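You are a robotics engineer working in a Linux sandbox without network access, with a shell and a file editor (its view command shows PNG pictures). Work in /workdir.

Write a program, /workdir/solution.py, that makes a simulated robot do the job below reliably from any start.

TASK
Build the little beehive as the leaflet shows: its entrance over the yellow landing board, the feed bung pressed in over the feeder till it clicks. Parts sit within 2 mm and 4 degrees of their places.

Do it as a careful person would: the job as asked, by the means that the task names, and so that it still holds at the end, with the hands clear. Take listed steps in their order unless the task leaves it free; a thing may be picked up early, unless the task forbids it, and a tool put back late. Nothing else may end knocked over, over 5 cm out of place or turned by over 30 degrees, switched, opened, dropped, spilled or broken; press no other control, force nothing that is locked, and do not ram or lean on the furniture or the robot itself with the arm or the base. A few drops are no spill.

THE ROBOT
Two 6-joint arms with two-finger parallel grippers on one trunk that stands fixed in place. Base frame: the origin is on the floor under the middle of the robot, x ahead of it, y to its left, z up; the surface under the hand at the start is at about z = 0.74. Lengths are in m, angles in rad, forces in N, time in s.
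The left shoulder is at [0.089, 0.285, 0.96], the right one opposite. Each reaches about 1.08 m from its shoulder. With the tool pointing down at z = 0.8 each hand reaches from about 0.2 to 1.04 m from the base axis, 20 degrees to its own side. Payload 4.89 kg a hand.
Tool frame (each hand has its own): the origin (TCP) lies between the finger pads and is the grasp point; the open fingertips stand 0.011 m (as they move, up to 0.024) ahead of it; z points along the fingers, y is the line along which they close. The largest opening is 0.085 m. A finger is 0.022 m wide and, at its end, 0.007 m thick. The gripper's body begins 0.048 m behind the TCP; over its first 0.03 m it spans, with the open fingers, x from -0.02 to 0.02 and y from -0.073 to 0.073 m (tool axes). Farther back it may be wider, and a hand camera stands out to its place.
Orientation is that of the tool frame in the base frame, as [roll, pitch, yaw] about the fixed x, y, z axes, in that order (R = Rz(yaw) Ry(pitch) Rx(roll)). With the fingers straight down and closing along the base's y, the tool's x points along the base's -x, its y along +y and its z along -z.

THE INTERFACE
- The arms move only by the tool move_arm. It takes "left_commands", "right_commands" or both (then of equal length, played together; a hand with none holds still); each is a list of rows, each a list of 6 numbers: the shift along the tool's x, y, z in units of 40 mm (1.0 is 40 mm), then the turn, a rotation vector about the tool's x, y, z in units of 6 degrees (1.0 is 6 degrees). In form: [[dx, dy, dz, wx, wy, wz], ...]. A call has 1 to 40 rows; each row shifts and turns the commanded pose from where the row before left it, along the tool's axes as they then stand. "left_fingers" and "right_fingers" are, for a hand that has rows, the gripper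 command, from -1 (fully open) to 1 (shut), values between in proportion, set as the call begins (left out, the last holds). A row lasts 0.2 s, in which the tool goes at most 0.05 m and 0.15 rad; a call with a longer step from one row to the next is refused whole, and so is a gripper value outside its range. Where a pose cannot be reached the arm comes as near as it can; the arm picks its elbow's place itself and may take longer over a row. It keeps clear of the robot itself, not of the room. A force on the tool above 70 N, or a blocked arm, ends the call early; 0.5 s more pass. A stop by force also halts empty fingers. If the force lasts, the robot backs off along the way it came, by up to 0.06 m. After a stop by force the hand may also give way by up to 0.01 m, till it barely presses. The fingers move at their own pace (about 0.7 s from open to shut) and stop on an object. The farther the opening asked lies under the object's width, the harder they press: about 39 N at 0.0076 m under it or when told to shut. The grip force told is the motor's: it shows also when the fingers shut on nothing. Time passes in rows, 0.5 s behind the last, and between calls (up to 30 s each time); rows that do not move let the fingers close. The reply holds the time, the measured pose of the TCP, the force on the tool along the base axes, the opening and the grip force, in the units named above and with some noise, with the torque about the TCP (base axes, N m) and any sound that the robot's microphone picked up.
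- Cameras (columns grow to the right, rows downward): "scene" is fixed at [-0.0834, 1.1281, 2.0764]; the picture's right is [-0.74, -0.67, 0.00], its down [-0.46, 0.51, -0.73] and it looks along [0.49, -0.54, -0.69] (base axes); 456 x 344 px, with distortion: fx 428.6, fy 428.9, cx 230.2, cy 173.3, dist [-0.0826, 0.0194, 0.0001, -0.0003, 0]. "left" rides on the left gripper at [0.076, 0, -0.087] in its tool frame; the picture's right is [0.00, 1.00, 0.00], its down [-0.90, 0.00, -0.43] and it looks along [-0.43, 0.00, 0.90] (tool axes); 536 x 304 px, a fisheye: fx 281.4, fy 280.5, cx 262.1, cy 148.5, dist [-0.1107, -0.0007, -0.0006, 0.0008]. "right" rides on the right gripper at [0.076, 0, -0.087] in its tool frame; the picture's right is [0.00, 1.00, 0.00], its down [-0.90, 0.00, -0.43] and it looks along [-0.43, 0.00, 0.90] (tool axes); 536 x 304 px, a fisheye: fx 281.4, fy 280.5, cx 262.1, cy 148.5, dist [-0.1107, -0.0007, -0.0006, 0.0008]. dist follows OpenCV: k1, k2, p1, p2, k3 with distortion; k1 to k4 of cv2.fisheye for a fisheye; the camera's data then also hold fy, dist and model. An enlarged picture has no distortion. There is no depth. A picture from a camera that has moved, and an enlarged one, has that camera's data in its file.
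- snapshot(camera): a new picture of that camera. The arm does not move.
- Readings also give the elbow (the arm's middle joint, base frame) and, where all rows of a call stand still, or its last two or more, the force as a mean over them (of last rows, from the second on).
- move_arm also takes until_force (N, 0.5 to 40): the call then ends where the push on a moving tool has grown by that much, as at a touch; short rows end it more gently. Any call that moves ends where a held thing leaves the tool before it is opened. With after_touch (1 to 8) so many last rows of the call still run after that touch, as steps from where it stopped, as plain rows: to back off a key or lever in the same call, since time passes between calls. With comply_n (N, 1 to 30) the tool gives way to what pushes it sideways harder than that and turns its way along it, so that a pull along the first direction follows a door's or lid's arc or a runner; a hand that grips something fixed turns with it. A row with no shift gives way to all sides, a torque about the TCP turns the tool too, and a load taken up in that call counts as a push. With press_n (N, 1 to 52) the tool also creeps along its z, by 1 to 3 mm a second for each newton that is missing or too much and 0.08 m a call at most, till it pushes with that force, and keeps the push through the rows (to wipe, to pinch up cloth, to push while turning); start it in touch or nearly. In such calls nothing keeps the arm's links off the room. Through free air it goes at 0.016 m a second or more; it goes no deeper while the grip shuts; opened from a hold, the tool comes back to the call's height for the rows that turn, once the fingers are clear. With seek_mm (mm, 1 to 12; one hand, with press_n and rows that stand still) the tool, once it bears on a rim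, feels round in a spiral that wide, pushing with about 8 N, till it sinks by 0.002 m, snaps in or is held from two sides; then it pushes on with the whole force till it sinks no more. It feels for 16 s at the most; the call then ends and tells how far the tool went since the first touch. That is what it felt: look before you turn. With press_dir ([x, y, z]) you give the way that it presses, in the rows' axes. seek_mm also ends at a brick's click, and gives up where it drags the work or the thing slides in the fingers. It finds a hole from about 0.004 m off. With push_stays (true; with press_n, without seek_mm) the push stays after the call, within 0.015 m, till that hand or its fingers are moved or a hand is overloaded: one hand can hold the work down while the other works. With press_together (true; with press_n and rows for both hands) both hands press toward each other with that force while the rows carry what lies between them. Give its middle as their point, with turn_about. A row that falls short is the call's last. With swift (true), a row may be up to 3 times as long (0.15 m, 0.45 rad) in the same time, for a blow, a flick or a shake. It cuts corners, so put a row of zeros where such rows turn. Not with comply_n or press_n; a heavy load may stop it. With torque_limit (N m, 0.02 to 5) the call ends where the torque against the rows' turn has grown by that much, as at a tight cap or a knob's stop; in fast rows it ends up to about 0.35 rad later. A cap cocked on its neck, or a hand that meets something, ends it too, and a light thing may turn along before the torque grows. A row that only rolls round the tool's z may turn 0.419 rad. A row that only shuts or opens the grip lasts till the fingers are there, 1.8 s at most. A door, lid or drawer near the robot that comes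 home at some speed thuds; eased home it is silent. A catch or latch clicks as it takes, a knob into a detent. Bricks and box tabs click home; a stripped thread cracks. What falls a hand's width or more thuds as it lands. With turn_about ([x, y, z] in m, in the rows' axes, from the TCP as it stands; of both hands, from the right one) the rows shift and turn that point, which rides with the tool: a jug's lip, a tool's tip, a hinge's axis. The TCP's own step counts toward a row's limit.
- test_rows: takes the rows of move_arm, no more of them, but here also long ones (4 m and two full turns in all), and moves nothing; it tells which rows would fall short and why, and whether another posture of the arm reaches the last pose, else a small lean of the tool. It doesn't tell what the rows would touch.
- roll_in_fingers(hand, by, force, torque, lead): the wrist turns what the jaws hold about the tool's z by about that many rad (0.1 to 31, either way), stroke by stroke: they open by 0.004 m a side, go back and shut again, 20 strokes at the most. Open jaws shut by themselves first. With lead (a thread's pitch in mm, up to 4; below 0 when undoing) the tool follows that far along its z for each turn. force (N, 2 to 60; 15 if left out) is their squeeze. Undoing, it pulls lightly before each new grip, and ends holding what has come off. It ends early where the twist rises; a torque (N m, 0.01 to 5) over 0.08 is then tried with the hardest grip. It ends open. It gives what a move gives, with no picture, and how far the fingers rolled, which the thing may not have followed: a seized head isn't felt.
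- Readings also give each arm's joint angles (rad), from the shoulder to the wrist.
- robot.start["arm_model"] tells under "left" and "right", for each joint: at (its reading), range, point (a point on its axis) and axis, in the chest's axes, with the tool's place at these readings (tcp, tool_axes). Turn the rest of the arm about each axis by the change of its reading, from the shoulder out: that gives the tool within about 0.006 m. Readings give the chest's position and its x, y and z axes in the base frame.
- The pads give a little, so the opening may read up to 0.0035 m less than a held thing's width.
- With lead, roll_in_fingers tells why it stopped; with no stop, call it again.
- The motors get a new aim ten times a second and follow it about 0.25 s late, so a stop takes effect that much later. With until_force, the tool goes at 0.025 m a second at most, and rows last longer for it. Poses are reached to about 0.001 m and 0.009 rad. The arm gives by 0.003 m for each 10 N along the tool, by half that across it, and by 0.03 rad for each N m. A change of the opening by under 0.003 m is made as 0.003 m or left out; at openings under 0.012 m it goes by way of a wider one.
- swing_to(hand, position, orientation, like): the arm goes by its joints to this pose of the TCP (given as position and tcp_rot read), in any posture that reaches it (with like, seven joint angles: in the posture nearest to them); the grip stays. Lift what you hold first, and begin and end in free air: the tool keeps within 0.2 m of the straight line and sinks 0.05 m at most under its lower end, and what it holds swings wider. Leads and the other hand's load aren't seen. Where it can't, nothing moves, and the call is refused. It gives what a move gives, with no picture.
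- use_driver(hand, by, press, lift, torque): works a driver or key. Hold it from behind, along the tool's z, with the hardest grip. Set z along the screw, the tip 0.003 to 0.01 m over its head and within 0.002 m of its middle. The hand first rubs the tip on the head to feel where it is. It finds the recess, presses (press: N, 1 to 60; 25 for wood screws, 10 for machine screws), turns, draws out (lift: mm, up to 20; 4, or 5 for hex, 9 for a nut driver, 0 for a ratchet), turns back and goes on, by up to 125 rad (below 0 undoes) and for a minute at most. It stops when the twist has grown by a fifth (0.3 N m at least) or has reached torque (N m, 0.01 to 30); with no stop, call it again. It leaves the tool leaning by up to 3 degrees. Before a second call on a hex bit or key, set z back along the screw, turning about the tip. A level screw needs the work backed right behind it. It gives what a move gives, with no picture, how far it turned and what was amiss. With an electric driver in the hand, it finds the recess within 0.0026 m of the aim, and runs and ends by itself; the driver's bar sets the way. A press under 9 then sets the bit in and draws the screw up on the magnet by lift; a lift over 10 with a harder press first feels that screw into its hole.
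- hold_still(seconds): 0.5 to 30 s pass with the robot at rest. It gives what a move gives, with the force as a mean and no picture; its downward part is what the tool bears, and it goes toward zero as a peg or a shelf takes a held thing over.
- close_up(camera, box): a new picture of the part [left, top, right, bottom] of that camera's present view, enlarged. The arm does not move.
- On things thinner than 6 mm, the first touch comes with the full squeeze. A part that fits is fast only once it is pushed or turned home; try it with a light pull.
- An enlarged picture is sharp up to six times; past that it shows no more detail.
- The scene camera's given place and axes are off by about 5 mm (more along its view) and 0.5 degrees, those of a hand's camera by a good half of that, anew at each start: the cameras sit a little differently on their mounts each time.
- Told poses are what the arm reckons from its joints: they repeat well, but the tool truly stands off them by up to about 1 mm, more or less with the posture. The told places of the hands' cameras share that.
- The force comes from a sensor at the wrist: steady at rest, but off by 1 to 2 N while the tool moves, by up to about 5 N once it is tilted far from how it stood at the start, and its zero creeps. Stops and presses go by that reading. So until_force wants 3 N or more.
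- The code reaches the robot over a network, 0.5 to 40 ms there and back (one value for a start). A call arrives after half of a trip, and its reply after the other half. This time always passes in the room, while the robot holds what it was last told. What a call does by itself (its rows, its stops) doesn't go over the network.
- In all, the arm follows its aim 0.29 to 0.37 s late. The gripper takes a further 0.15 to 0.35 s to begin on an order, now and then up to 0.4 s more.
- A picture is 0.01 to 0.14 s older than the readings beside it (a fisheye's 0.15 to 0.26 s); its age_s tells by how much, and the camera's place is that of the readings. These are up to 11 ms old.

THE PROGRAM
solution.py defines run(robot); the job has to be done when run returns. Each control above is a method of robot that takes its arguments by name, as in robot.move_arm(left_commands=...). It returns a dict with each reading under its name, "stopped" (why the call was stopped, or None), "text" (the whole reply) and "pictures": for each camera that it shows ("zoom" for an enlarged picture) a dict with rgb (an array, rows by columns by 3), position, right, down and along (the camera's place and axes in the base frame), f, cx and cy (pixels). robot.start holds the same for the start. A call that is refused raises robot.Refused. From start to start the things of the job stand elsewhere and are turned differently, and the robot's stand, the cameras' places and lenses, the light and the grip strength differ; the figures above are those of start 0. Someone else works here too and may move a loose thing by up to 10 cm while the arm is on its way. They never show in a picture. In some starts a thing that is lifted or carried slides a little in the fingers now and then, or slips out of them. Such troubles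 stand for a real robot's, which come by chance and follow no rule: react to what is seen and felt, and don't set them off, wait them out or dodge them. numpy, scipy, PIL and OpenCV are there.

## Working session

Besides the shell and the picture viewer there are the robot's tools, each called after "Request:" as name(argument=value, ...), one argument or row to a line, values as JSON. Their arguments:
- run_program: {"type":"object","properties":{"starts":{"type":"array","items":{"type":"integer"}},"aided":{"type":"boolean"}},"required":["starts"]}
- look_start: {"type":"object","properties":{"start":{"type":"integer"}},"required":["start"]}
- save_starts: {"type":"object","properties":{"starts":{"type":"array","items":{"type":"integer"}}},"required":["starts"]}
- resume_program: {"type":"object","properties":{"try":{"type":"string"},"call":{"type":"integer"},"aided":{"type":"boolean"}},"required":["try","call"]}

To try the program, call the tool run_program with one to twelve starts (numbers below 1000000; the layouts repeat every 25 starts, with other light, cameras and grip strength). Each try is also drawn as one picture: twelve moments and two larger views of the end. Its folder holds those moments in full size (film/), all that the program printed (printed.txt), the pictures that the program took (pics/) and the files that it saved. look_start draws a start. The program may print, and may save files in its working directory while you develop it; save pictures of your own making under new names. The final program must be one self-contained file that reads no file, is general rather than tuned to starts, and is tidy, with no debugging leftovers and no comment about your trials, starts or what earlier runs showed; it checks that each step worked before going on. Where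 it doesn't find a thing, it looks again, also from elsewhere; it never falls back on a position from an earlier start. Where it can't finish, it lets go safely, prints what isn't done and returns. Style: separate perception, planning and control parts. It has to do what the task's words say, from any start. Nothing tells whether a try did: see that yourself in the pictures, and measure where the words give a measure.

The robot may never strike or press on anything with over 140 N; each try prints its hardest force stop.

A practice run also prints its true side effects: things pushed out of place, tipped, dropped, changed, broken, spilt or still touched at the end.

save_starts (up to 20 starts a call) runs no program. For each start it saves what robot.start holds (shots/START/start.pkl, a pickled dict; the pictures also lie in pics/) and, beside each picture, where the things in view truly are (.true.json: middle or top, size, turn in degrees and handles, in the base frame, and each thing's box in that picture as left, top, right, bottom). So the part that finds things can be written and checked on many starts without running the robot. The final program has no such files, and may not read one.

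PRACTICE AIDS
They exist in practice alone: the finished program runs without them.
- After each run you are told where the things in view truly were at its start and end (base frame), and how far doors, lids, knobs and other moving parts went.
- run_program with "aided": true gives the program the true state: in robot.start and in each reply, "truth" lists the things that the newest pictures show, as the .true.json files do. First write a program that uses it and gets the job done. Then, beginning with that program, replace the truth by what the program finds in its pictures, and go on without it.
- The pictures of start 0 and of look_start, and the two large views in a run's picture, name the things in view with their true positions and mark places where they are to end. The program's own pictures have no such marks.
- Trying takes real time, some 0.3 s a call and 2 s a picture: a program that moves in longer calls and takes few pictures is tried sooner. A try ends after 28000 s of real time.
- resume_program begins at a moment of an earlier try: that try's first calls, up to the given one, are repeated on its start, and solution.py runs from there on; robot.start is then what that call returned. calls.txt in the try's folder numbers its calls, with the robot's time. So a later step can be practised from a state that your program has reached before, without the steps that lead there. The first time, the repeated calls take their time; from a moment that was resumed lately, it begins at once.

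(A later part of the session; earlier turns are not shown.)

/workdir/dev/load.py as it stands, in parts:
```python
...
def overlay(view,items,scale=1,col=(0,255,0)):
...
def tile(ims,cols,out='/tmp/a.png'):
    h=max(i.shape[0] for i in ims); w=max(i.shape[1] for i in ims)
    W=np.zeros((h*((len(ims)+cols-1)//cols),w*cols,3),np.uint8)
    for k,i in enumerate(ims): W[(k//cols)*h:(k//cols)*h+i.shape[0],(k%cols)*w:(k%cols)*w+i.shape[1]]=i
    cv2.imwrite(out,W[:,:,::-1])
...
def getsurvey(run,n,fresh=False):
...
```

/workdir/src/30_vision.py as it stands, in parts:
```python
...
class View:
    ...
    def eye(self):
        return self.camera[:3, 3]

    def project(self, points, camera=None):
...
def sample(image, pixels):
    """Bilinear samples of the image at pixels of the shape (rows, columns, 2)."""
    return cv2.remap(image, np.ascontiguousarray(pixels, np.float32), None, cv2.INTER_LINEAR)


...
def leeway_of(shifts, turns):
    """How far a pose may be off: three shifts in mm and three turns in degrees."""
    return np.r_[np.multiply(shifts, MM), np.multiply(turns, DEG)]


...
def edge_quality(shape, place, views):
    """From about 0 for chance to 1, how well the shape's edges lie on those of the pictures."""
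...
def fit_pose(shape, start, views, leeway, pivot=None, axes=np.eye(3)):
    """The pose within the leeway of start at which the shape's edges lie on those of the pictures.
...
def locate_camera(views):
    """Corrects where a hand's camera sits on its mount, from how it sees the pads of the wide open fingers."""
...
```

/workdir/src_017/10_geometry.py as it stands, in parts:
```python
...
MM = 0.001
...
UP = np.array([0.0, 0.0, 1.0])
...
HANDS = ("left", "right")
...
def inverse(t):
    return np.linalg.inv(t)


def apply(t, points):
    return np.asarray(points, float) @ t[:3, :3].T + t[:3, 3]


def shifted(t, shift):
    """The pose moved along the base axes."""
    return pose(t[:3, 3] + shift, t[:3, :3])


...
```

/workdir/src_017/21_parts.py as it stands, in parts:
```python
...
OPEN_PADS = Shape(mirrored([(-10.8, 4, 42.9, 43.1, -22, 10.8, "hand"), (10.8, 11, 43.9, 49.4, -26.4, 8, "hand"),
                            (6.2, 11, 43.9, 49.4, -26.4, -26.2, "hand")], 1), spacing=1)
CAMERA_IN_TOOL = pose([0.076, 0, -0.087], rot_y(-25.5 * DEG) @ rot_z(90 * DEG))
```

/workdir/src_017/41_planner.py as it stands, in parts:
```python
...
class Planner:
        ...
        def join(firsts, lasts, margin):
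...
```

```bash
cd /workdir; ls runs; cat runs/018_start33/log.txt | cut -c1-200 | head -90; tail -3 runs/018_start31/moves.txt; tail -12 runs/018_start31/log.txt; cat dev/st2.py
```

```text
003_start0
004_start0
005_start4
006_start21
007_start21
008_start21
009_start21
010_start15
010_start17
010_start19
010_start3
010_start5
010_start6
011_start15
011_start17
011_start19
011_start5
012_start0
013_start0
014_start0
015_start0
016_start26
016_start27
016_start28
016_start29
017_start26
017_start28
017_start29
017_start30
018_start31
018_start32
018_start33
018_start34
  locate body q0.37 (needs 0.14) [0.965 0.282 0.74 ]
  locate roof q0.23 (needs 0.14) [ 0.925 -0.294  0.74 ]
  locate crown board q0.35 (needs 0.14) [ 0.72  -0.263  0.74 ]
  locate floor q0.32 (needs 0.14) [0.884 0.037 0.74 ]
  locate feeder q0.37 (needs 0.14) [0.703 0.027 0.74 ]
  locate mesh screen q0.33 (needs 0.14) [ 0.711 -0.074  0.74 ]
  locate feed bung q0.27 (needs 0.14) [ 0.714 -0.497  0.74 ]
  locate cell plug q0.17 (needs 0.14) [ 0.94  -0.469  0.74 ]
  locate entrance slide q0.24 (needs 0.14) [0.663 0.461 0.74 ]
  locate bung block q0.39 (needs 0.14) [ 0.745 -0.423  0.74 ]
cams [ 2.7 -0.9 -0.4 -0.   0.2  0.1] [ 1.6 -3.1  6.2 -0.4  0.1 -0. ] 16 wall -0.72 real 157
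site [0.76 0.  ] 0
shift feeder left to [0.82 0.45] cost 0.0
  #1 update feeder q0.40 d[-0.6  0.4 -0.2] r[-0.  -0.  -0.1] | err[-0.4 -1.1 -0.3] yaw 0.5 tilt 0
  #2 grasped feeder q0.28 d[-0.1 -0.6 -0. ] r[ 0.1 -0.  -1.4] | err[ 0.  -1.8  0.3] yaw 1.9 tilt 0
    bias [ 0.4 -0.9 -2.1] [ 0.2  0.1 -1.1]
  #3 held 0.66* 0.67 0.67 feeder q0.66 d[ 0.1 -0.1 -0.2] r[0.1 0.1 0.2] | err[-0.2 -1.8  0.7] yaw 1.1 tilt 0
shift mesh screen right to [ 0.845 -0.55 ] cost 0.0
  #4 update mesh screen q0.24 d[-0.1 -1.2 -0.2] r[-0.   0.   0.4] | err[ 0.7 -1.2 -0.2] yaw -0.0 tilt 0
  #5 grasped mesh screen q0.37 d[ 0.9 -0.7  0. ] r[ 0.3 -0.   0.1] | err[ 0.1 -0.1  0.2] yaw -0.1 tilt 0
    bias [ 0.8 -0.3 -3.3] [ 0.1  0.4 -0. ]
  #6 held 0.35 0.40 0.40* mesh screen q0.40 d[-0.3 -0.1  1.4] r[ 0.4 -0.5  0.1] | err[ 0.4 -0.1  1.7] yaw 0.5 tilt 0
shift floor left to [0.76 0.  ] cost 0.8
  #7 update floor q0.45 d[-1.1  1.1 -0.2] r[0.  0.  0.1] | err[-0.7 -1.4 -0.5] yaw -0.3 tilt 0
  #8 grasped floor q0.37 d[ 0.2 -1.1 -0.1] r[ 0.2 -0.1 -0. ] | err[ 0.9 -0.4  0.4] yaw -0.3 tilt 0
    bias [-0.1  0.6 -0.1] [0.6 0.5 0.1]
  #9 held 0.45* 0.46 0.47 floor q0.45 d[ 0.1 -0.3 -0. ] r[ 0. -0. -0.] | err[ 0.7 -0.9  0.5] yaw 0.3 tilt 0
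STEP mesh screen right tilt 0 cost 0.5 t=164.7
  #10 update mesh screen q0.22 d[ 1.   0.6 -0.1] r[-0.   0.  -0.3] | err[-0.   0.6 -0.1] yaw 0.3 tilt 0
  #11 grasped mesh screen q0.33 d[ 1.1 -0.8  0. ] r[ 0.1 -0.   0.2] | err[ 1.  -0.2  0.2] yaw 0.1 tilt 0
    bias [ 0.9 -0.4 -3.2] [0.  0.4 0. ]
  #12 held 0.57* 0.57 0.57 mesh screen q0.57 d[-0.2 -0.  -0.2] r[-0.1  0.   0. ] | err[ 0.4 -0.2  0.7] yaw 0.1 tilt 0
  #13 update floor q0.32 d[-0.2 -2.5 -0. ] r[ 0.  -0.  -0.1] | err[-0.2 -2.5 -0. ] yaw -0.1 tilt 0
  lowered: over 4.8 of 6, off [-0.4 -0.7] F [ 0.1 -0.2 -0.8]
  #14 held 0.62* 0.62 0.62 mesh screen q0.62 d[-0.  -0.1  0.1] r[ 0.1  0.  -0. ] | err[ 0.8 -0.7  0.8] yaw 0.1 tilt 1
  #15 update floor q0.33 d[-0.3 -1.7 -0. ] r[ 0.  -0.   0.1] | err[-0.5 -3.2 -0. ] yaw -0.0 tilt 0
  lowered: over -0.4 of 6, off [-0.   0.3] F [ 0.5 -0.3  0.6]
  #16 inspect mesh screen q0.33 d[-0.6  1.2 -0. ] r[ 0.   0.  -0.1] | err[-0.9 -0.1 -0. ] yaw -0.1 tilt 0
STEP body left tilt 0 cost 0.5 t=212.0
  #17 update floor q0.40 d[-0.6  1.1  0. ] r[-0.  -0.   0.4] | err[-1.1 -0.1  0. ] yaw 0.3 tilt 0
  #18 update body q0.35 d[ 0.4 -0.5 -0.2] r[ 0. -0.  0.] | err[ 1.1 -1.1 -0.2] yaw -0.5 tilt 0
  #19 grasped body q0.43 d[ 0.6 -0.9  0.1] r[ 0.1 -0.   0.1] | err[-0.5  0.3  0.3] yaw 0.4 tilt 0
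    bias [ 0.1 -0.  -0.2] [-0.   0.1  0. ]
  #20 held 0.39* 0.39 0.40 body q0.39 d[ 0.1 -0.4  0.6] r[0.5 0.  0. ] | err[-0.  -1.3  0. ] yaw 0.3 tilt 0
  lowered: over -0.5 of 6, off [0.1 0.1] F [ 0.4 -0.2  4.4]
  #21 inspect body q0.37 d[ 0.5 -0.1 -0.2] r[ 0.   0.  -0.1] | err[ 0.3 -0.7 -0.2] yaw 0.2 tilt 0
STEP entrance slide right tilt 10 cost 0.4 t=267.7
  #22 update entrance slide q0.59 d[-1.   0.1  0.9] r[ 0.7  2.2 -0.3] | err[ 0.6 -0.9 -0.3] yaw 0.5 tilt 73
  #23 held 0.52* 0.55 0.55 entrance slide q0.52 d[-0.3  0.3 -0. ] r[-0.1 -0.1 -0. ] | err[-1.3 -0.1  0.3] yaw -0.5 tilt 73
  #24 held 0.47* 0.49 0.48 entrance slide q0.47 d[-0.3  0.1 -0.6] r[ 0.  -0.1 -0. ] | err[-1.5  0.7  1. ] yaw 0.1 tilt 33
  #25 taker entrance slide q0.43 d[-1.7  1.5 -1.5] r[ 2.5 -0.2 -1. ] | err[-2.  -0.3 -1.2] yaw -0.9 tilt 33
  #26 held 0.38 0.50* 0.50 entrance slide q0.50 d[-1.2  0.7  4.2] r[-0.6  1.3 -0. ] | err[-0.3  0.1  4.8] yaw -0.6 tilt 3
  #27 update body q0.28 d[-0.3  2.3 -0.1] r[ 0.  -0.  -0.5] | err[-0.5  1.6 -0.1] yaw -0.2 tilt 0
  lowered: over -4.1 of 51, off [0.8 0.2] F [0.3 0.6 1.6]
MISHAP the entrance slide meets nothing at its seat 347.9
  #28 held 0.27* 0.30 0.30 entrance slide q0.27 d[ 0.1 -0.4 -0.1] r[ 0.4 -0.2  0. ] | err[-0.8  0.4  4.3] yaw -0.3 tilt 1
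  group floor q0.30 moved [ 1.5 -2.4 -0.2]
  group rack q0.25 moved [-0.2 -0.3  0.1]
  locate feed bung q0.07 (needs 0.31) [ 0.84  -0.531  0.74 ]
  locate cell plug q0.03 (needs 0.30) [ 0.787 -0.514  0.74 ]
  locate entrance slide q0.33 (needs 0.26) [ 0.822 -0.482  0.735]
STEP entrance slide left tilt 10 cost 0.6 t=407.1
  #29 update entrance slide q0.70 d[-2.9 -1.5  1.8] r[ 1.2  5.  -2.6] | err[ 0.7 -1.4 -4.2] yaw -0.0 tilt 73
  #30 held 0.61* 0.62 0.58 entrance slide q0.61 d[ 0.6 -0.6  0. ] r[0.1 0.  0.1] | err[-0.6  0.1  4.3] yaw -0.1 tilt 73
  #31 held 0.61* 0.63 0.63 entrance slide q0.61 d[ 0.1 -0.  -0.1] r[ 0.1 -0.   0.1] | err[-0.1  0.6  4.3] yaw 0.7 tilt 32
  #32 taker entrance slide q0.46 d[ 1.3 -5.1  4.2] r[-1.1 -0.4 -1.4] | err[ 0.7 -2.   1.2] yaw -0.8 tilt 32
  #33 held 0.52* 0.53 0.54 entrance slide q0.52 d[ 0.3  0.7 -0.1] r[-0.7  0.2 -0. ] | err[-0.6  1.   0.6] yaw 0.1 tilt 1
  #34 update body q0.46 d[-1.3  0.1  0. ] r[ 0.   0.  -0.4] | err[-0.4 -0.6 -0.2] yaw -0.3 tilt 0
  lowered: over -0.6 of 51, off [-0.6  0.7] F [1.1 0.8 1.6]
  #35 inspect entrance slide q0.14 d[ 0.  -1.3 -0. ] r[0.  0.  0.7] | err[-0.2 -1.2 -0.2] yaw 0.4 tilt 0
STEP division board left tilt 0 cost 0.6 t=514.0
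  #36 update division board q0.49 d[ 0.1  0.8 -0.1] r[ 0.  -0.   0.4] | err[ 0.6 -0.9  0.5] yaw -0.6 tilt 0
  #37 grasped division board q0.49 d[ 0.4 -0.7 -0. ] r[-0.1 -0.   0. ] | err[-0.2 -0.6 -0.5] yaw -0.6 tilt 1
    bias [-0.8 -0.1  4.1] [0.6 0.5 0.1]
  #38 held 0.55* 0.55 0.53 division board q0.55 d[ 0.  -0.2  0. ] r[ 0.3 -0.1 -0.2] | err[0.7 1.  0. ] yaw -0.2 tilt 0
  #39 update body q0.44 d[-0.  -0.2 -0.2] r[0.  0.  0.4] | err[-0.4 -0.8 -0.4] yaw 0.1 tilt 0
  lowered: over 0.1 of 104, off [-1.2  0. ] F [0.5 0.9 1.6]
  #40 inspect division board q0.34 d[-1.   0.3  0. ] r[ 0.   0.  -0.1] | err[-0.4 -0.9  0.2] yaw 0.0 tilt 0
STEP feeder left tilt 10 cost 0.4 t=560.0
  #41 update feeder q0.44 d[-0.9  0.4 -0.3] r[-0.  -0.   0.1] | err[ 0.1 -1.  -0.4] yaw 0.5 tilt 0
  #42 grasped feeder q0.34 d[-0.2  0.3  0. ] r[-0.4  0.1 -1.8] | err[ 0.3 -1.8  0.3] yaw 1.4 tilt 0
    bias [ 0.1 -0.9 -2.1] [-0.2  0.3 -1. ]
  #43 held 0.59* 0.61 0.62 feeder q0.59 d[0.2 0.1 0.1] r[-0.1  0.4  0.4] | err[ 1.3 -1.9  0.7] yaw 1.7 tilt 0
  #44 update body q0.37 d[ 1.  -0.5 -0.1] r[ 0.   0.  -0.2] | err[-0.4 -1.3 -0.5] yaw -0.1 tilt 0
  lowered: over -0.1 of 104, off [-0.3  0.4] F [0.5 0.1 0.6]
  #45 inspect feeder q0.36 d[-0.1  0.6 -0.1] r[-0.   0.  -1.3] | err[-1.  -1.3 -0.6] yaw -0.4 tilt 0
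STEP wax frame left tilt 0 cost 2.3 t=605.9
  #46 update wax frame q0.42 d[-0.7 -0.3 -0. ] r[ 0.  -0.   0.1] | err[-0.3 -1.2  0.5] yaw -0.4 tilt 0
  #47 grasped wax frame q0.45 d[-0.  -0.5 -0. ] r[ 0.1 -0.  -0. ] | err[ 0.3 -0.7  0.4] yaw -0.3 tilt 1
    bias [-0.1 -0.   0.3] [ 0. -0. -0.]
675.9 right 9 {'right_fingers': 1.0} [0.8416, -0.0016, 0.9417] F [0.5, -0.2, 0.6] [0.02, 0.1, 0.0] w 0.0 26.5  
682.0 right 27 {'until_force': 34} [0.8422, -0.0016, 0.9126] F [-0.5, -0.3, 4.1] [0.05, -0.01, 0.02] w 0.0 22.9 stopped in row 27 (right hand): the force on the tool changed by as much as was asked; the commanded pose now  snap
683.5 right 4 {} [0.8412, -0.0027, 0.9801] F [0.1, -0.4, 0.4] [0.06, 0.03, 0.01] w 0.0 26.8  
STEP cell plug right tilt 0 cost 1.2 t=683.5
MISHAP there is no clear path for the right hand 683.5
MISHAP there is no clear path for the right hand 683.5
MISHAP there is no clear path for the right hand 683.5
MISHAP there is no clear path for the right hand 683.5
MISHAP there is no clear path for the right hand 683.5
MISHAP there is no clear path for the right hand 683.5
MISHAP there is no clear path for the right hand 683.5
MISHAP there is no clear path for the right hand 683.5
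MISHAP there is no clear path for the right hand 683.5
MISHAP there is no clear path for the right hand 683.5
MISHAP there is no clear path for the right hand 683.5
from load import *
from st import errors
import resource,time
for a in sys.argv[1:]:
    run,n=a.split(':'); vs,sc=getsurvey(run,int(n),True); t0=time.time()
    import builtins; globals()['dbg']=lambda *a:None
    import load; load.dbg=lambda *a:None
    ok=sc.take_stock(vs)
    print(a,ok,round(time.time()-t0),'s',round(resource.getrusage(0).ru_maxrss/1e3),'MB',[t.kind.name for t in sc.things if t.lost],*errors(type('S',(),{'things':sc.known}),int(run.split('start')[1])),sep=', ')
```

```bash
cd /workdir; grep -H '^cams' runs/01[4-8]*/log.txt
```

```text
runs/016_start26/log.txt:cams [ 0.4  0.9 -2.8 -0.1  0.1  0.4] [-3.  -4.1  4.  -0.3  0.1 -0.2] 16 wall -0.68 real 109
runs/016_start27/log.txt:cams [-1.2  1.   4.4 -0.1 -0.2  0.1] [-0.1 -2.3  4.4 -0.2 -0.1  0. ] 16 wall -0.73 real 208
runs/016_start28/log.txt:cams [-3.2 -0.9  0.2 -0.3  0.1 -0.1] [-2.  -1.3 -3.4 -0.4 -0.4  0.3] 16 wall -0.73 real 107
runs/016_start29/log.txt:cams [-2.6  1.7  1.7 -0.3 -0.2  0.2] [-3.1  1.2 -2.2 -0.1  0.1 -0.2] 16 wall -0.63 real 111
runs/017_start26/log.txt:cams [ 0.4  0.8 -2.8 -0.1  0.1  0.4] [-3.  -4.1  4.  -0.3  0.1 -0.2] 16 wall -0.68 real 168
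runs/017_start28/log.txt:cams [-3.2 -0.9  0.2 -0.3  0.1 -0. ] [-2.  -1.2 -3.4 -0.4 -0.4  0.3] 16 wall -0.73 real 153
runs/017_start29/log.txt:cams [-2.7  1.8  1.6 -0.3 -0.1  0.2] [-3.2  1.2 -2.2 -0.   0.1 -0.2] 16 wall -0.63 real 138
runs/017_start30/log.txt:cams [-2.1  0.6  4.  -0.2  0.3  0.1] [ 0.3 -0.2  3.4 -0.3  0.1 -0. ] 16 wall -0.77 real 171
runs/018_start31/log.txt:cams [-2.   1.2  1.2 -0.1  0.1  0.1] [-1.7  1.6 -3.6 -0.3  0.1 -0.1] 16 wall -0.73 real 149
runs/018_start32/log.txt:cams [-1.7  1.8 -5.8 -0.1  0.5  0.1] [ 0.1 -0.5 -4.4 -0.3  0.1  0. ] 16 wall -0.73 real 146
runs/018_start33/log.txt:cams [ 2.7 -0.9 -0.4 -0.   0.2  0.1] [ 1.6 -3.1  6.2 -0.4  0.1 -0. ] 16 wall -0.72 real 157
runs/018_start34/log.txt:cams [-0.9  0.1  3.7 -0.  -0.2  0.2] [-1.1  0.9 -1.  -0.   0.1 -0.2] 16 wall -0.68 real 152
```

```bash
cd /workdir/dev; cat > c33.py <<'E'
from load import *
import load
run=sys.argv[1]
vs,sc=getsurvey(run,1,True)
ims=[]
for hand in HANDS:
    own=[v for v in vs if v.hand==hand]
    views=[copy.copy(v) for v in own]
    for v in views: v.hidden,v.told=[],CAMERA_IN_TOOL
    camera=views[0].camera
    rough = fit_pose(OPEN_PADS, np.eye(4), views, leeway_of((8, 8, 13), (0.2, 0.2, 0.4)), camera[:3, 3], camera[:3, :3])
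    print(hand,'rough',((inverse(CAMERA_IN_TOOL) @ inverse(rough) @ camera)[:3,3]/MM).round(1))
    for slid in (-12,-9,-6,-3,0,3,6,9,12):
        f=fit_pose(OPEN_PADS, shifted(rough, slid * MM * UP), views, leeway_of((1, 1, 1), (0.05, 0.05, 0.3)))
        m=inverse(CAMERA_IN_TOOL) @ inverse(f) @ camera
        print(' ',slid,(m[:3,3]/MM).round(1),round(edge_quality(OPEN_PADS,f,views),3))
    locate_camera(own)
    v=copy.copy(own[0]); v.hidden=[]
    v.rgb=np.mean([w.rgb for w in own],axis=0)
    ims.append(overlay(v,[(OPEN_PADS,v.tool)],3)[3*130:])
tile(ims,1)
E
python3 c33.py 018_start33
```

```text
left rough [ 3.  -3.1  4.9]
  -12 [ 3.2 -8.9 16.9] 0.224
  -9 [ 4.1 -5.3  9.4] 0.306
  -6 [ 3.9 -5.2  9.3] 0.308
  -3 [ 3.  -3.1  4.9] 0.457
  0 [ 2.9 -3.1  4.9] 0.457
  3 [ 1.8 -2.2  3.2] 0.374
  6 [ 2.9 -0.7 -0.4] 0.472
  9 [ 2.9 -0.7 -0.5] 0.469
  12 [ 3.3  0.5 -2.5] 0.332
right rough [ 1.8 -2.2  6.2]
  -12 [ 1.6 -7.8 17.8] 0.219
  -9 [ 1.5 -5.  11.9] 0.26
  -6 [ 2.7 -4.4 10.8] 0.325
  -3 [ 1.8 -2.2  6.2] 0.473
  0 [ 1.8 -2.2  6.2] 0.471
  3 [ 1.9 -2.1  6. ] 0.442
  6 [1.6 0.2 0.8] 0.47
  9 [1.6 0.2 0.7] 0.465
  12 [ 2.6  1.5 -1.3] 0.324
```

View /tmp/a.png

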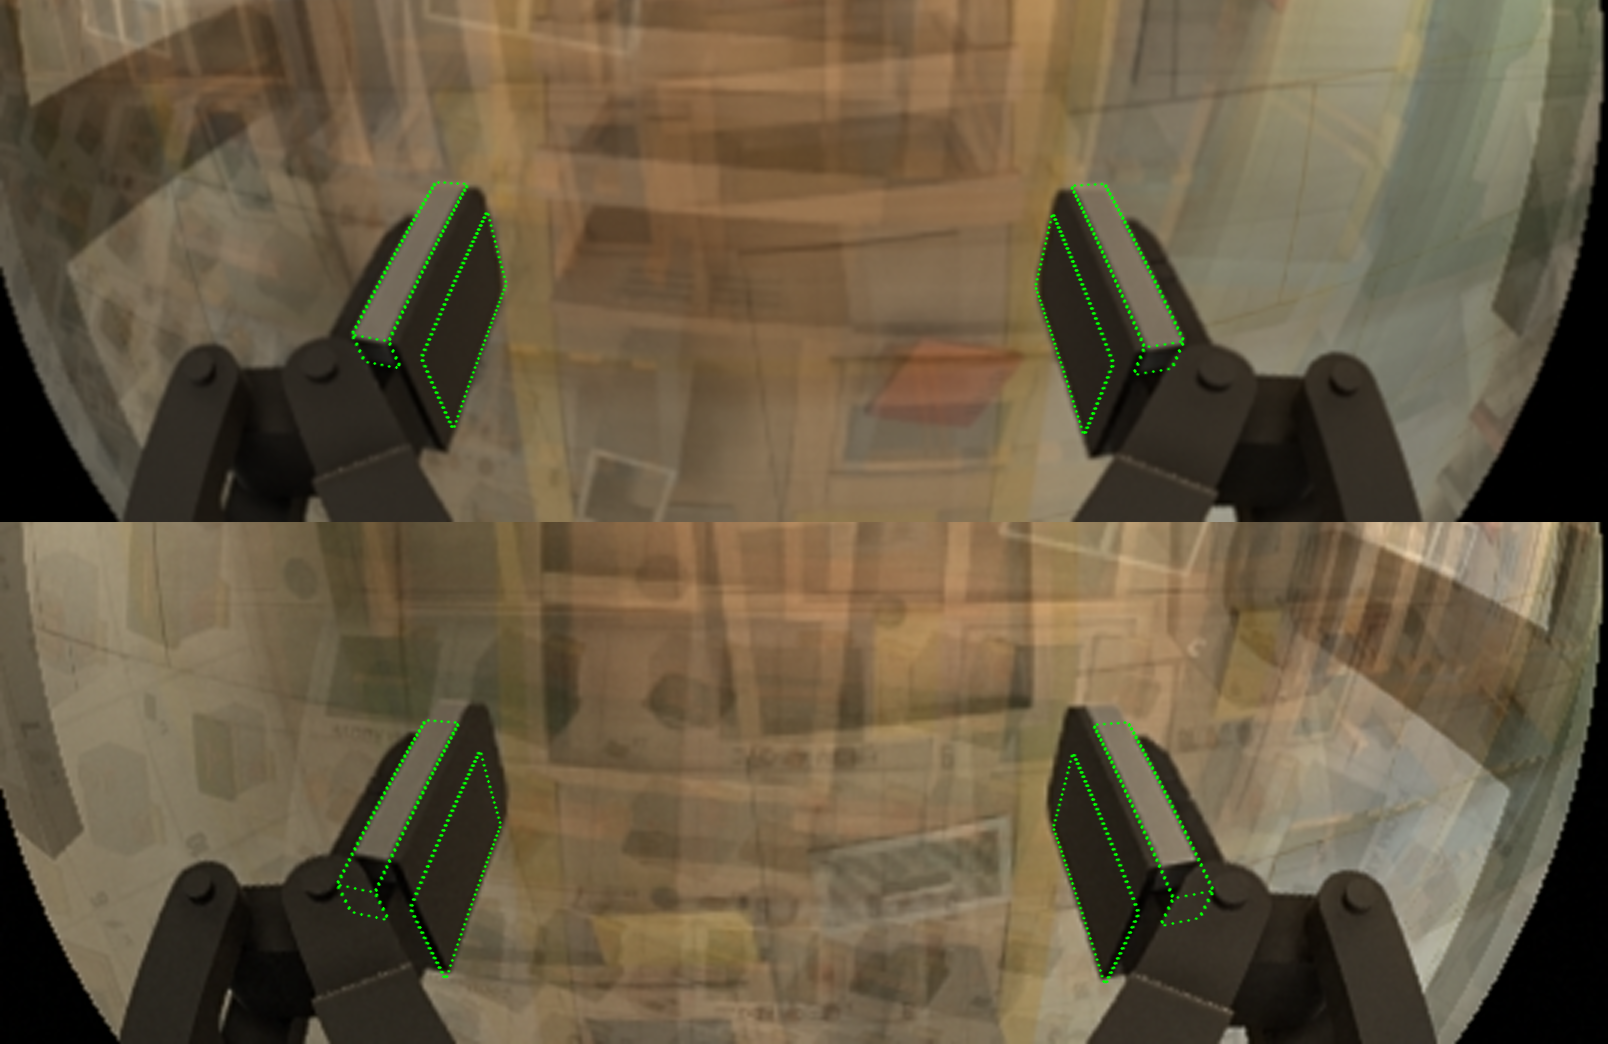

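```bash
cd /workdir/dev; cat > c34.py <<'E'
from load import *
import load
def step(views,place):
    pts=lambda z:apply(place,np.array([(11,s*y,z) for s in (-1,1) for y in (45.2,46.6,48)])*MM)
    return np.mean([sample(v.tones,v.project(pts(-24.4))[None])[0,:,2]-sample(v.tones,v.project(pts(-28.4))[None])[0,:,2] for v in views])
ims=[]
for f in sorted(glob.glob('/workdir/runs/01[4-8]*/survey1.pkl')):
  run=f.split('/')[-2]
  vs,sc=getsurvey(run,1,True)
  for hand in HANDS:
    own=[v for v in vs if v.hand==hand]
    views=[copy.copy(v) for v in own]
    for v in views: v.hidden,v.told=[],CAMERA_IN_TOOL
    camera=views[0].camera
    rough = fit_pose(OPEN_PADS, np.eye(4), views, leeway_of((8, 8, 13), (0.2, 0.2, 0.4)), camera[:3, 3], camera[:3, :3])
    out=[]
    for slid in (-6,-3,0,3,6):
        f=fit_pose(OPEN_PADS, shifted(rough, slid * MM * UP), views, leeway_of((1, 1, 1), (0.05, 0.05, 0.3)))
        m=inverse(CAMERA_IN_TOOL) @ inverse(f) @ camera
        out.append(f'{m[2,3]/MM:5.1f} q{edge_quality(OPEN_PADS,f,views):.2f} s{step(views,f):5.2f}')
    print(run,hand[0],' | '.join(out),flush=True)
E
python3 c34.py
```

```text
016_start26 l   6.4 q0.36 s-0.02 |   6.2 q0.36 s-0.03 |   2.6 q0.48 s-0.03 |   1.6 q0.39 s 0.04 |  -2.7 q0.51 s 0.94
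016_start26 r  14.0 q0.34 s-0.06 |   9.0 q0.48 s-0.13 |   9.0 q0.48 s-0.13 |   7.1 q0.39 s-0.14 |   3.9 q0.51 s 1.17
016_start27 l  14.8 q0.33 s-0.02 |   9.8 q0.46 s-0.04 |   9.7 q0.46 s-0.03 |   9.0 q0.38 s 0.08 |   4.5 q0.47 s 0.89
016_start27 r  14.8 q0.32 s-0.03 |   9.5 q0.46 s-0.01 |   8.7 q0.43 s 0.10 |   7.7 q0.41 s 0.24 |   4.4 q0.51 s 0.84
016_start28 l   9.5 q0.30 s-0.05 |   5.3 q0.48 s 0.02 |   5.3 q0.48 s 0.02 |   3.4 q0.42 s 0.19 |   0.1 q0.50 s 0.88
016_start28 r   5.4 q0.31 s-0.05 |   1.7 q0.47 s 0.01 |   0.2 q0.41 s 0.14 |  -3.6 q0.51 s 0.84 |  -3.6 q0.50 s 0.84
016_start29 l  11.3 q0.32 s-0.02 |   7.0 q0.48 s 0.02 |   6.9 q0.48 s 0.03 |   5.5 q0.41 s 0.12 |   1.6 q0.51 s 0.95
016_start29 r   7.1 q0.29 s-0.04 |   3.1 q0.44 s-0.00 |   3.0 q0.43 s 0.00 |   1.1 q0.42 s 0.24 |  -2.3 q0.47 s 0.95
017_start26 l   2.6 q0.48 s-0.04 |   1.5 q0.39 s 0.03 |  -2.7 q0.51 s 0.95 |  -2.7 q0.50 s 0.95 |  -4.7 q0.33 s 0.05
017_start26 r  14.0 q0.35 s-0.06 |   9.0 q0.48 s-0.13 |   9.0 q0.48 s-0.13 |   7.1 q0.39 s-0.13 |   3.9 q0.51 s 1.17
017_start28 l   9.5 q0.30 s-0.05 |   5.3 q0.48 s 0.02 |   5.3 q0.48 s 0.02 |   3.4 q0.42 s 0.19 |   0.1 q0.50 s 0.87
017_start28 r   5.3 q0.31 s-0.05 |   1.7 q0.47 s 0.01 |  -0.0 q0.42 s 0.17 |  -3.6 q0.51 s 0.84 |  -3.6 q0.51 s 0.84
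017_start29 l  11.4 q0.32 s-0.02 |   7.0 q0.48 s 0.02 |   6.9 q0.48 s 0.03 |   5.4 q0.41 s 0.12 |   1.6 q0.50 s 0.94
017_start29 r   7.1 q0.28 s-0.04 |   3.1 q0.44 s-0.00 |   3.0 q0.43 s 0.00 |   1.1 q0.42 s 0.24 |  -2.3 q0.47 s 0.95
017_start30 l  14.1 q0.37 s-0.02 |  13.9 q0.37 s-0.03 |   9.1 q0.50 s-0.01 |   7.7 q0.43 s 0.07 |   3.9 q0.54 s 0.94
017_start30 r  13.7 q0.39 s-0.03 |  11.6 q0.30 s-0.05 |   8.4 q0.48 s-0.05 |   6.9 q0.45 s 0.09 |   3.3 q0.55 s 1.03
018_start31 l   6.4 q0.46 s-0.04 |   5.2 q0.39 s 0.05 |   1.1 q0.49 s 0.98 |   1.1 q0.49 s 0.98 |   0.2 q0.40 s 0.72
018_start31 r   2.1 q0.38 s-0.02 |   0.5 q0.43 s 0.19 |   0.4 q0.43 s 0.25 |  -0.1 q0.43 s 0.32 |  -3.8 q0.46 s 0.89
018_start32 l   3.9 q0.29 s-0.03 |   1.8 q0.33 s 0.00 |  -0.5 q0.48 s-0.04 |  -2.2 q0.43 s 0.07 |  -5.8 q0.49 s 1.09
018_start32 r   4.4 q0.35 s-0.05 |   4.1 q0.35 s-0.05 |   1.0 q0.47 s-0.08 |  -0.7 q0.43 s-0.09 |  -4.4 q0.50 s 1.18
018_start33 l   9.3 q0.31 s-0.03 |   4.9 q0.46 s-0.15 |   4.9 q0.46 s-0.15 |   3.2 q0.37 s-0.31 |  -0.4 q0.47 s 1.29
018_start33 r  10.8 q0.33 s-0.04 |   6.2 q0.47 s-0.21 |   6.2 q0.47 s-0.21 |   6.0 q0.44 s-0.24 |   0.8 q0.47 s 1.46
018_start34 l   9.1 q0.49 s-0.05 |   7.6 q0.40 s 0.21 |   3.8 q0.53 s 0.88 |   3.7 q0.53 s 0.88 |   3.1 q0.46 s 0.76
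018_start34 r   4.1 q0.47 s-0.03 |   2.4 q0.40 s 0.01 |  -1.1 q0.50 s 1.02 |  -1.2 q0.49 s 1.02 |  -2.3 q0.39 s 0.43
```

```bash
cd /workdir; grep -H 'slipped' runs/*/log.txt runs/*/printed.txt | cut -c1-150; for r in 018_start32; do grep -n -B8 -A3 'slipped' runs/$r/log.txt | cut -c1-170; done
```

```text
runs/016_start28/log.txt:MISHAP the division board slipped out of the fingers 342.7
runs/016_start29/log.txt:MISHAP the mesh screen slipped out of the fingers 114.6
runs/016_start29/log.txt:MISHAP the floor slipped out of the fingers 202.9
runs/017_start28/log.txt:MISHAP the crown board slipped out of the fingers 617.9
runs/017_start29/log.txt:MISHAP the wax frame slipped out of the fingers 530.3
runs/018_start32/log.txt:MISHAP the mesh screen slipped out of the fingers 77.5
runs/018_start32/log.txt:MISHAP the wax frame slipped out of the fingers 529.1
runs/016_start28/printed.txt:Trying again, as the division board slipped out of the fingers
runs/016_start29/printed.txt:Trying again, as the mesh screen slipped out of the fingers
runs/016_start29/printed.txt:Trying again, as the floor slipped out of the fingers
runs/017_start28/printed.txt:Trying again, as the crown board slipped out of the fingers
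runs/017_start29/printed.txt:Trying again, as the wax frame slipped out of the fingers
runs/018_start32/printed.txt:Trying again, as the mesh screen slipped out of the fingers
runs/018_start32/printed.txt:Trying again, as the wax frame slipped out of the fingers
9-  locate entrance slide q0.33 (needs 0.14) [0.821 0.461 0.74 ]
10-  locate bung block q0.48 (needs 0.14) [ 0.694 -0.426  0.74 ]
11-cams [-1.7  1.8 -5.8 -0.1  0.5  0.1] [ 0.1 -0.5 -4.4 -0.3  0.1  0. ] 16 wall -0.73 real 146
12-site [ 0.74 -0.02] -150
13-shift mesh screen right to [ 0.67 -0.55] cost 0.0
14-  #1 update mesh screen q0.45 d[-0.1  0.3  0.1] r[-0.   0.  -0.2] | err[0.1 0.  0.1] yaw -0.1 tilt 0
15-  #2 grasped mesh screen q0.58 d[-0.1  0.4 -0. ] r[-0.1  0.   0.1] | err[-0.1  0.3 -0.1] yaw -0.2 tilt 0
16-    bias [-0.3  0.   1. ] [-0.  -0.4  0. ]
17:MISHAP the mesh screen slipped out of the fingers 77.5
18-  group rack q0.27 moved [ 0.1 -0.  -0.1]
19-  locate mesh screen q0.55 (needs 0.14) [ 0.674 -0.09   0.74 ]
20-shift mesh screen right to [ 0.67 -0.55] cost 0.0
--
81-  lowered: over -0.3 of 104, off [ 0.3 -1.1] F [ 0.1  0.  -1.7]
82-  #43 inspect feeder q0.38 d[ 0.7 -1.6 -0.1] r[ 0.   0.  -1.3] | err[ 1.1  0.8 -0. ] yaw -0.4 tilt 0
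83-STEP wax frame left tilt 0 cost 2.3 t=487.7
84-  #44 update wax frame q0.41 d[-0.4  1.   0. ] r[-0.   0.   0.5] | err[0.1 0.7 0.6] yaw -0.6 tilt 0
85-  #45 grasped wax frame q0.40 d[-0.1 -0.5 -0. ] r[ 0.2 -0.  -0.2] | err[-0.2 -0.2  0.4] yaw -0.4 tilt 1
86-    bias [-0.4  0.   1.3] [ 0.  -0.7 -0. ]
87-  #46 held 0.49 0.53 0.67* wax frame q0.67 d[0.1 0.1 3.7] r[-0.2  0.1  0. ] | err[ 0.   0.9 -0.6] yaw -0.3 tilt 0
88-  #47 update body q0.51 d[0.4 0.6 0.1] r[-0. -0.  0.] | err[ 0.6 -0.3  0.2] yaw -0.1 tilt 0
89:MISHAP the wax frame slipped out of the fingers 529.1
90-  group floor q0.28 moved [-0.9 -0.1 -0.2]
91-  group rack q0.26 moved [ 0.1  0.1 -0.1]
92-  locate wax frame q0.05 (needs 0.14) [ 0.602 -0.468  0.748]
```

```bash
cd /workdir; show(){ awk -v t=$2 '$1>t-14 && $1<=t+0.1' runs/$1/moves.txt | cut -c1-190; echo; }; show 016_start28 342.7; show 016_start29 114.6; show 016_start29 202.9; show 017_start28 617.9; show 017_start29 530.3; show 018_start32 77.5; show 018_start32 529.1; echo SLIDES; grep -HE 'held .*(d\[[^]]* -?[2-9]\.[0-9] *\])' runs/01[678]*/log.txt | cut -c1-150 | grep -v start33
```

```text
329.2 right 15 {} [0.4806, -0.3598, 1.0793] F [-0.6, -0.4, -0.4] [0.05, -0.09, -0.03] w 0.0216 0.0  
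332.8 left 10 {'left_fingers': 0.5764705882352941} [0.719, 0.2009, 0.9617] F [0.0, 0.0, 0.6] [-0.02, 0.01, 0.0] w 0.018 0.0  
335.0 left 2 {} [0.719, 0.202, 0.8978] F [0.0, -0.2, 0.9] [0.02, 0.01, 0.02] w 0.018 0.0  
338.0 left 12 {'until_force': 6} [0.7192, 0.2016, 0.8523] F [-0.1, -0.1, 0.7] [0.0, -0.02, 0.02] w 0.018 0.0  
339.4 left 2 {'left_fingers': 1.0} [0.7192, 0.2016, 0.8524] F [-0.1, -0.2, 0.5] [0.0, -0.01, 0.02] w 0.006 40.7  
342.7 left 7 {'until_force': 15} [0.7194, 0.2016, 0.8776] F [0.2, 0.1, 0.0] [-0.03, 0.04, -0.01] w 0.0 34.0 stopped in row 7 (left hand): the held thing left the tool; the commanded pose is 

101.6 right 14 {'right_fingers': 0.5764705882352941} [0.6558, 0.0251, 0.8734] F [0.0, -0.4, 0.1] [0.04, -0.01, 0.01] w 0.018 0.1  
104.0 right 2 {} [0.6562, 0.025, 0.8156] F [0.4, -0.2, 0.2] [0.02, 0.06, 0.01] w 0.018 0.1  
107.1 right 12 {'until_force': 6} [0.6561, 0.0255, 0.7701] F [0.2, -0.4, 0.4] [0.05, 0.03, 0.02] w 0.018 0.0  
108.8 right 2 {'right_fingers': 1.0} [0.6561, 0.0255, 0.7702] F [0.1, -0.1, 0.4] [-0.01, 0.01, 0.01] w 0.0047 35.9  
112.1 right 7 {'until_force': 15} [0.6563, 0.0253, 0.7959] F [0.1, 0.0, -1.1] [-0.01, 0.01, -0.01] w 0.0047 35.2  
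114.6 right 23 {} [0.6735, -0.1016, 0.8154] F [0.0, -0.2, -0.2] [0.03, 0.02, 0.01] w 0.0 29.3 stopped in row 8 (right hand): the held thing left the tool; the commanded pose is now the measu

192.5 left 18 {'left_fingers': 0.13411764705882356} [0.8303, 0.0867, 0.9103] F [0.1, -0.4, -0.6] [0.08, 0.0, 0.0] w 0.0372 0.1  
195.0 left 3 {} [0.8317, 0.0869, 0.8226] F [-0.5, 0.5, 0.1] [-0.05, -0.08, 0.01] w 0.0372 0.1  
198.1 left 12 {'until_force': 4} [0.8297, 0.0863, 0.7772] F [-0.7, -0.6, 0.1] [0.09, -0.11, 0.0] w 0.0372 0.0  
198.9 left 1 {} [0.8295, 0.0863, 0.7792] F [-0.2, 0.1, -0.1] [0.0, -0.04, 0.01] w 0.0372 0.1  
200.6 left 2 {'left_fingers': 1.0} [0.8296, 0.0863, 0.7794] F [-0.3, -0.2, 0.4] [0.11, -0.32, 0.0] w 0.0255 38.7  
202.9 left 7 {'until_force': 15} [0.8299, 0.0861, 0.7834] F [-1.7, 0.7, 5.5] [0.01, -0.02, -0.02] w 0.0 29.0 stopped in row 3 (left hand): the force on the tool changed by as much as was ask

605.6 right 5 {'right_fingers': 0.3411764705882353} [0.7142, -0.2907, 0.9054] F [-0.2, -0.2, -0.3] [0.03, -0.02, -0.01] w 0.0283 0.1  
608.4 right 3 {} [0.7135, -0.2906, 0.823] F [-0.5, -0.4, -0.3] [0.06, -0.09, -0.02] w 0.0283 0.1  
611.5 right 12 {'until_force': 6} [0.7134, -0.29, 0.7777] F [-0.4, -0.2, -0.2] [0.01, -0.06, 0.01] w 0.0283 0.1  
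613.0 right 2 {'right_fingers': 1.0} [0.7141, -0.2906, 0.7778] F [-0.3, -0.3, -0.1] [-0.04, -0.15, -0.04] w 0.012 42.7  
616.5 right 7 {'until_force': 15} [0.7142, -0.2907, 0.8029] F [-0.5, -0.2, -0.6] [0.03, -0.08, -0.03] w 0.0 34.7 stopped in row 7 (right hand): the held thing left the tool; the commanded po
617.9 right 1 {'right_fingers': 0.3411764705882353} [0.7141, -0.2909, 0.8333] F [-0.1, -0.2, -0.3] [0.03, -0.03, -0.02] w 0.0281 0.0  

518.8 left 2 {} [0.6931, 0.4157, 0.8906] F [-0.9, -0.4, 0.0] [0.07, -0.13, 0.02] w 0.028 0.0  
521.9 left 12 {'until_force': 6} [0.6931, 0.4155, 0.8455] F [-0.7, -0.4, 0.0] [0.09, -0.11, 0.02] w 0.028 0.1  
523.3 left 2 {'left_fingers': 1.0} [0.6931, 0.4155, 0.8455] F [-0.8, -1.1, 0.0] [0.15, -0.12, 0.03] w 0.018 38.6  
526.6 left 7 {'until_force': 15} [0.6928, 0.4157, 0.8703] F [-1.0, -0.1, -0.8] [0.03, -0.16, -0.01] w 0.018 39.1  
528.7 left 21 {} [0.6919, 0.3926, 0.9233] F [-0.9, 0.0, -0.4] [0.02, -0.13, 0.01] w 0.0 31.1 stopped in row 5 (left hand): the held thing left the tool; the commanded pose is now the measure
530.3 left 1 {'left_fingers': 0.3411764705882353} [0.6916, 0.3922, 0.9531] F [-0.3, -0.8, -0.5] [0.12, -0.05, -0.01] w 0.028 0.1  

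64.8 right 5 {'right_fingers': 0.5764705882352941} [0.675, -0.0901, 0.873] F [0.0, 0.1, 0.1] [0.02, -0.01, 0.01] w 0.018 0.1  
67.5 right 2 {} [0.6738, -0.0897, 0.815] F [-0.2, -0.2, 0.1] [0.04, -0.03, 0.02] w 0.018 0.0  
70.6 right 12 {'until_force': 6} [0.674, -0.0897, 0.7702] F [-0.3, 0.0, -0.1] [-0.02, -0.05, 0.02] w 0.018 0.1  
72.2 right 2 {'right_fingers': 1.0} [0.674, -0.0897, 0.7702] F [-0.9, -0.3, 0.1] [0.03, -0.12, 0.02] w 0.0048 29.8  
75.9 right 7 {'until_force': 15} [0.674, -0.09, 0.7947] F [-0.7, -0.6, -0.1] [0.1, -0.11, 0.0] w 0.0 27.0 stopped in row 7 (right hand): the held thing left the tool; the commanded pose is n
77.5 right 1 {'right_fingers': 0.5764705882352941} [0.6743, -0.0898, 0.8246] F [-0.2, -0.3, -0.5] [0.04, -0.04, 0.0] w 0.018 0.1  

516.5 left 22 {} [0.7324, -0.0262, 0.9781] F [0.1, 0.4, 0.5] [-0.06, 0.0, 0.0] w 0.018 32.1  
517.4 left 1 {} [0.7324, -0.0262, 0.9696] F [-0.1, 0.3, -0.1] [-0.06, -0.01, 0.0] w 0.018 33.0  
519.8 left 1 {} [0.7326, -0.0256, 0.9724] F [0.5, 0.5, -0.4] [-0.06, 0.07, -0.01] w 0.018 32.4  
520.7 left 1 {} [0.7324, -0.0265, 0.969] F [0.0, 0.3, 0.4] [-0.06, -0.01, -0.01] w 0.018 33.0  
521.6 left 1 {} [0.7317, -0.0273, 0.9679] F [-0.2, 0.0, 0.4] [0.0, -0.04, -0.01] w 0.018 32.8  
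523.4 left 6 {'until_force': 3.0} [0.7317, -0.0273, 0.9615] F [0.2, 0.3, 0.7] [-0.05, 0.02, 0.0] w 0.018 32.7  
527.5 left 28 {'until_force': 5.0} [0.7316, -0.027, 0.9108] F [0.1, 0.1, 0.9] [-0.02, -0.01, 0.01] w 0.0 26.1 stopped in row 18 (left hand): the held thing left the tool; the commanded pose 
529.1 left 1 {'left_fingers': 0.3411764705882353} [0.7321, -0.0272, 0.9406] F [0.4, 0.4, 0.1] [-0.06, 0.05, -0.02] w 0.0281 0.0  

SLIDES
runs/016_start26/log.txt:  #59 held 0.23/0.24 slid 2.8 feed bung q0.24 d[-2.1  0.4  2.8] r[-1.7 -1.7  0.5] | err[-2.   0.1  3.1] yaw 8.5 tilt 1
runs/016_start28/log.txt:  #31 held 0.61/0.53 slid -2.5 division board q0.61 d[-1.7 -0.  -2.1] r[-0.2  2.5  0.3] | err[ 6.  -0.2 -2. ] yaw -0.2 tilt 0
runs/016_start28/log.txt:  #67 held 0.59/0.61 slid 1.9 division board q0.61 d[1.5 0.3 2.1] r[-0.   2.  -0.2] | err[ 6.5  0.6 -4. ] yaw -0.4 tilt 1
runs/016_start28/log.txt:  #115 held 0.28/0.27 slid 2.0 feed bung q0.28 d[-1.3  0.1  2.1] r[ 0.7 -0.5  0. ] | err[-0.9 -0.   2.4] yaw 7.0 tilt 0
runs/016_start29/log.txt:  #16 held 0.51/0.53 slid 3.3 mesh screen q0.53 d[0.3 0.1 3.4] r[-0.3  0.3 -0.1] | err[-0.1  0.2  0.1] yaw 0.0 tilt 0
runs/017_start28/log.txt:  #12 held 0.38 0.66* 0.66 mesh screen q0.66 d[ 0.1 -0.1  2.8] r[-0.1  0.4 -0. ] | err[-0.2 -0.2 -0.3] yaw -0.1 tilt 0
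runs/017_start28/log.txt:  #34 held 0.20 0.58* 0.57 feeder q0.58 d[ 1.5 -0.   3.8] r[-0.  1.  0.] | err[ 0.7  0.7 -0. ] yaw 0.2 tilt 0
runs/018_start32/log.txt:  #28 held 0.42 0.44 0.49* division board q0.49 d[ 0.9 -0.5 -4.1] r[0.1 0.3 0.5] | err[ 2.  -0.8 -4.2] yaw -0.2 tilt 0
runs/018_start32/log.txt:  #46 held 0.49 0.53 0.67* wax frame q0.67 d[0.1 0.1 3.7] r[-0.2  0.1  0. ] | err[ 0.   0.9 -0.6] yaw -0.3 tilt 0
```

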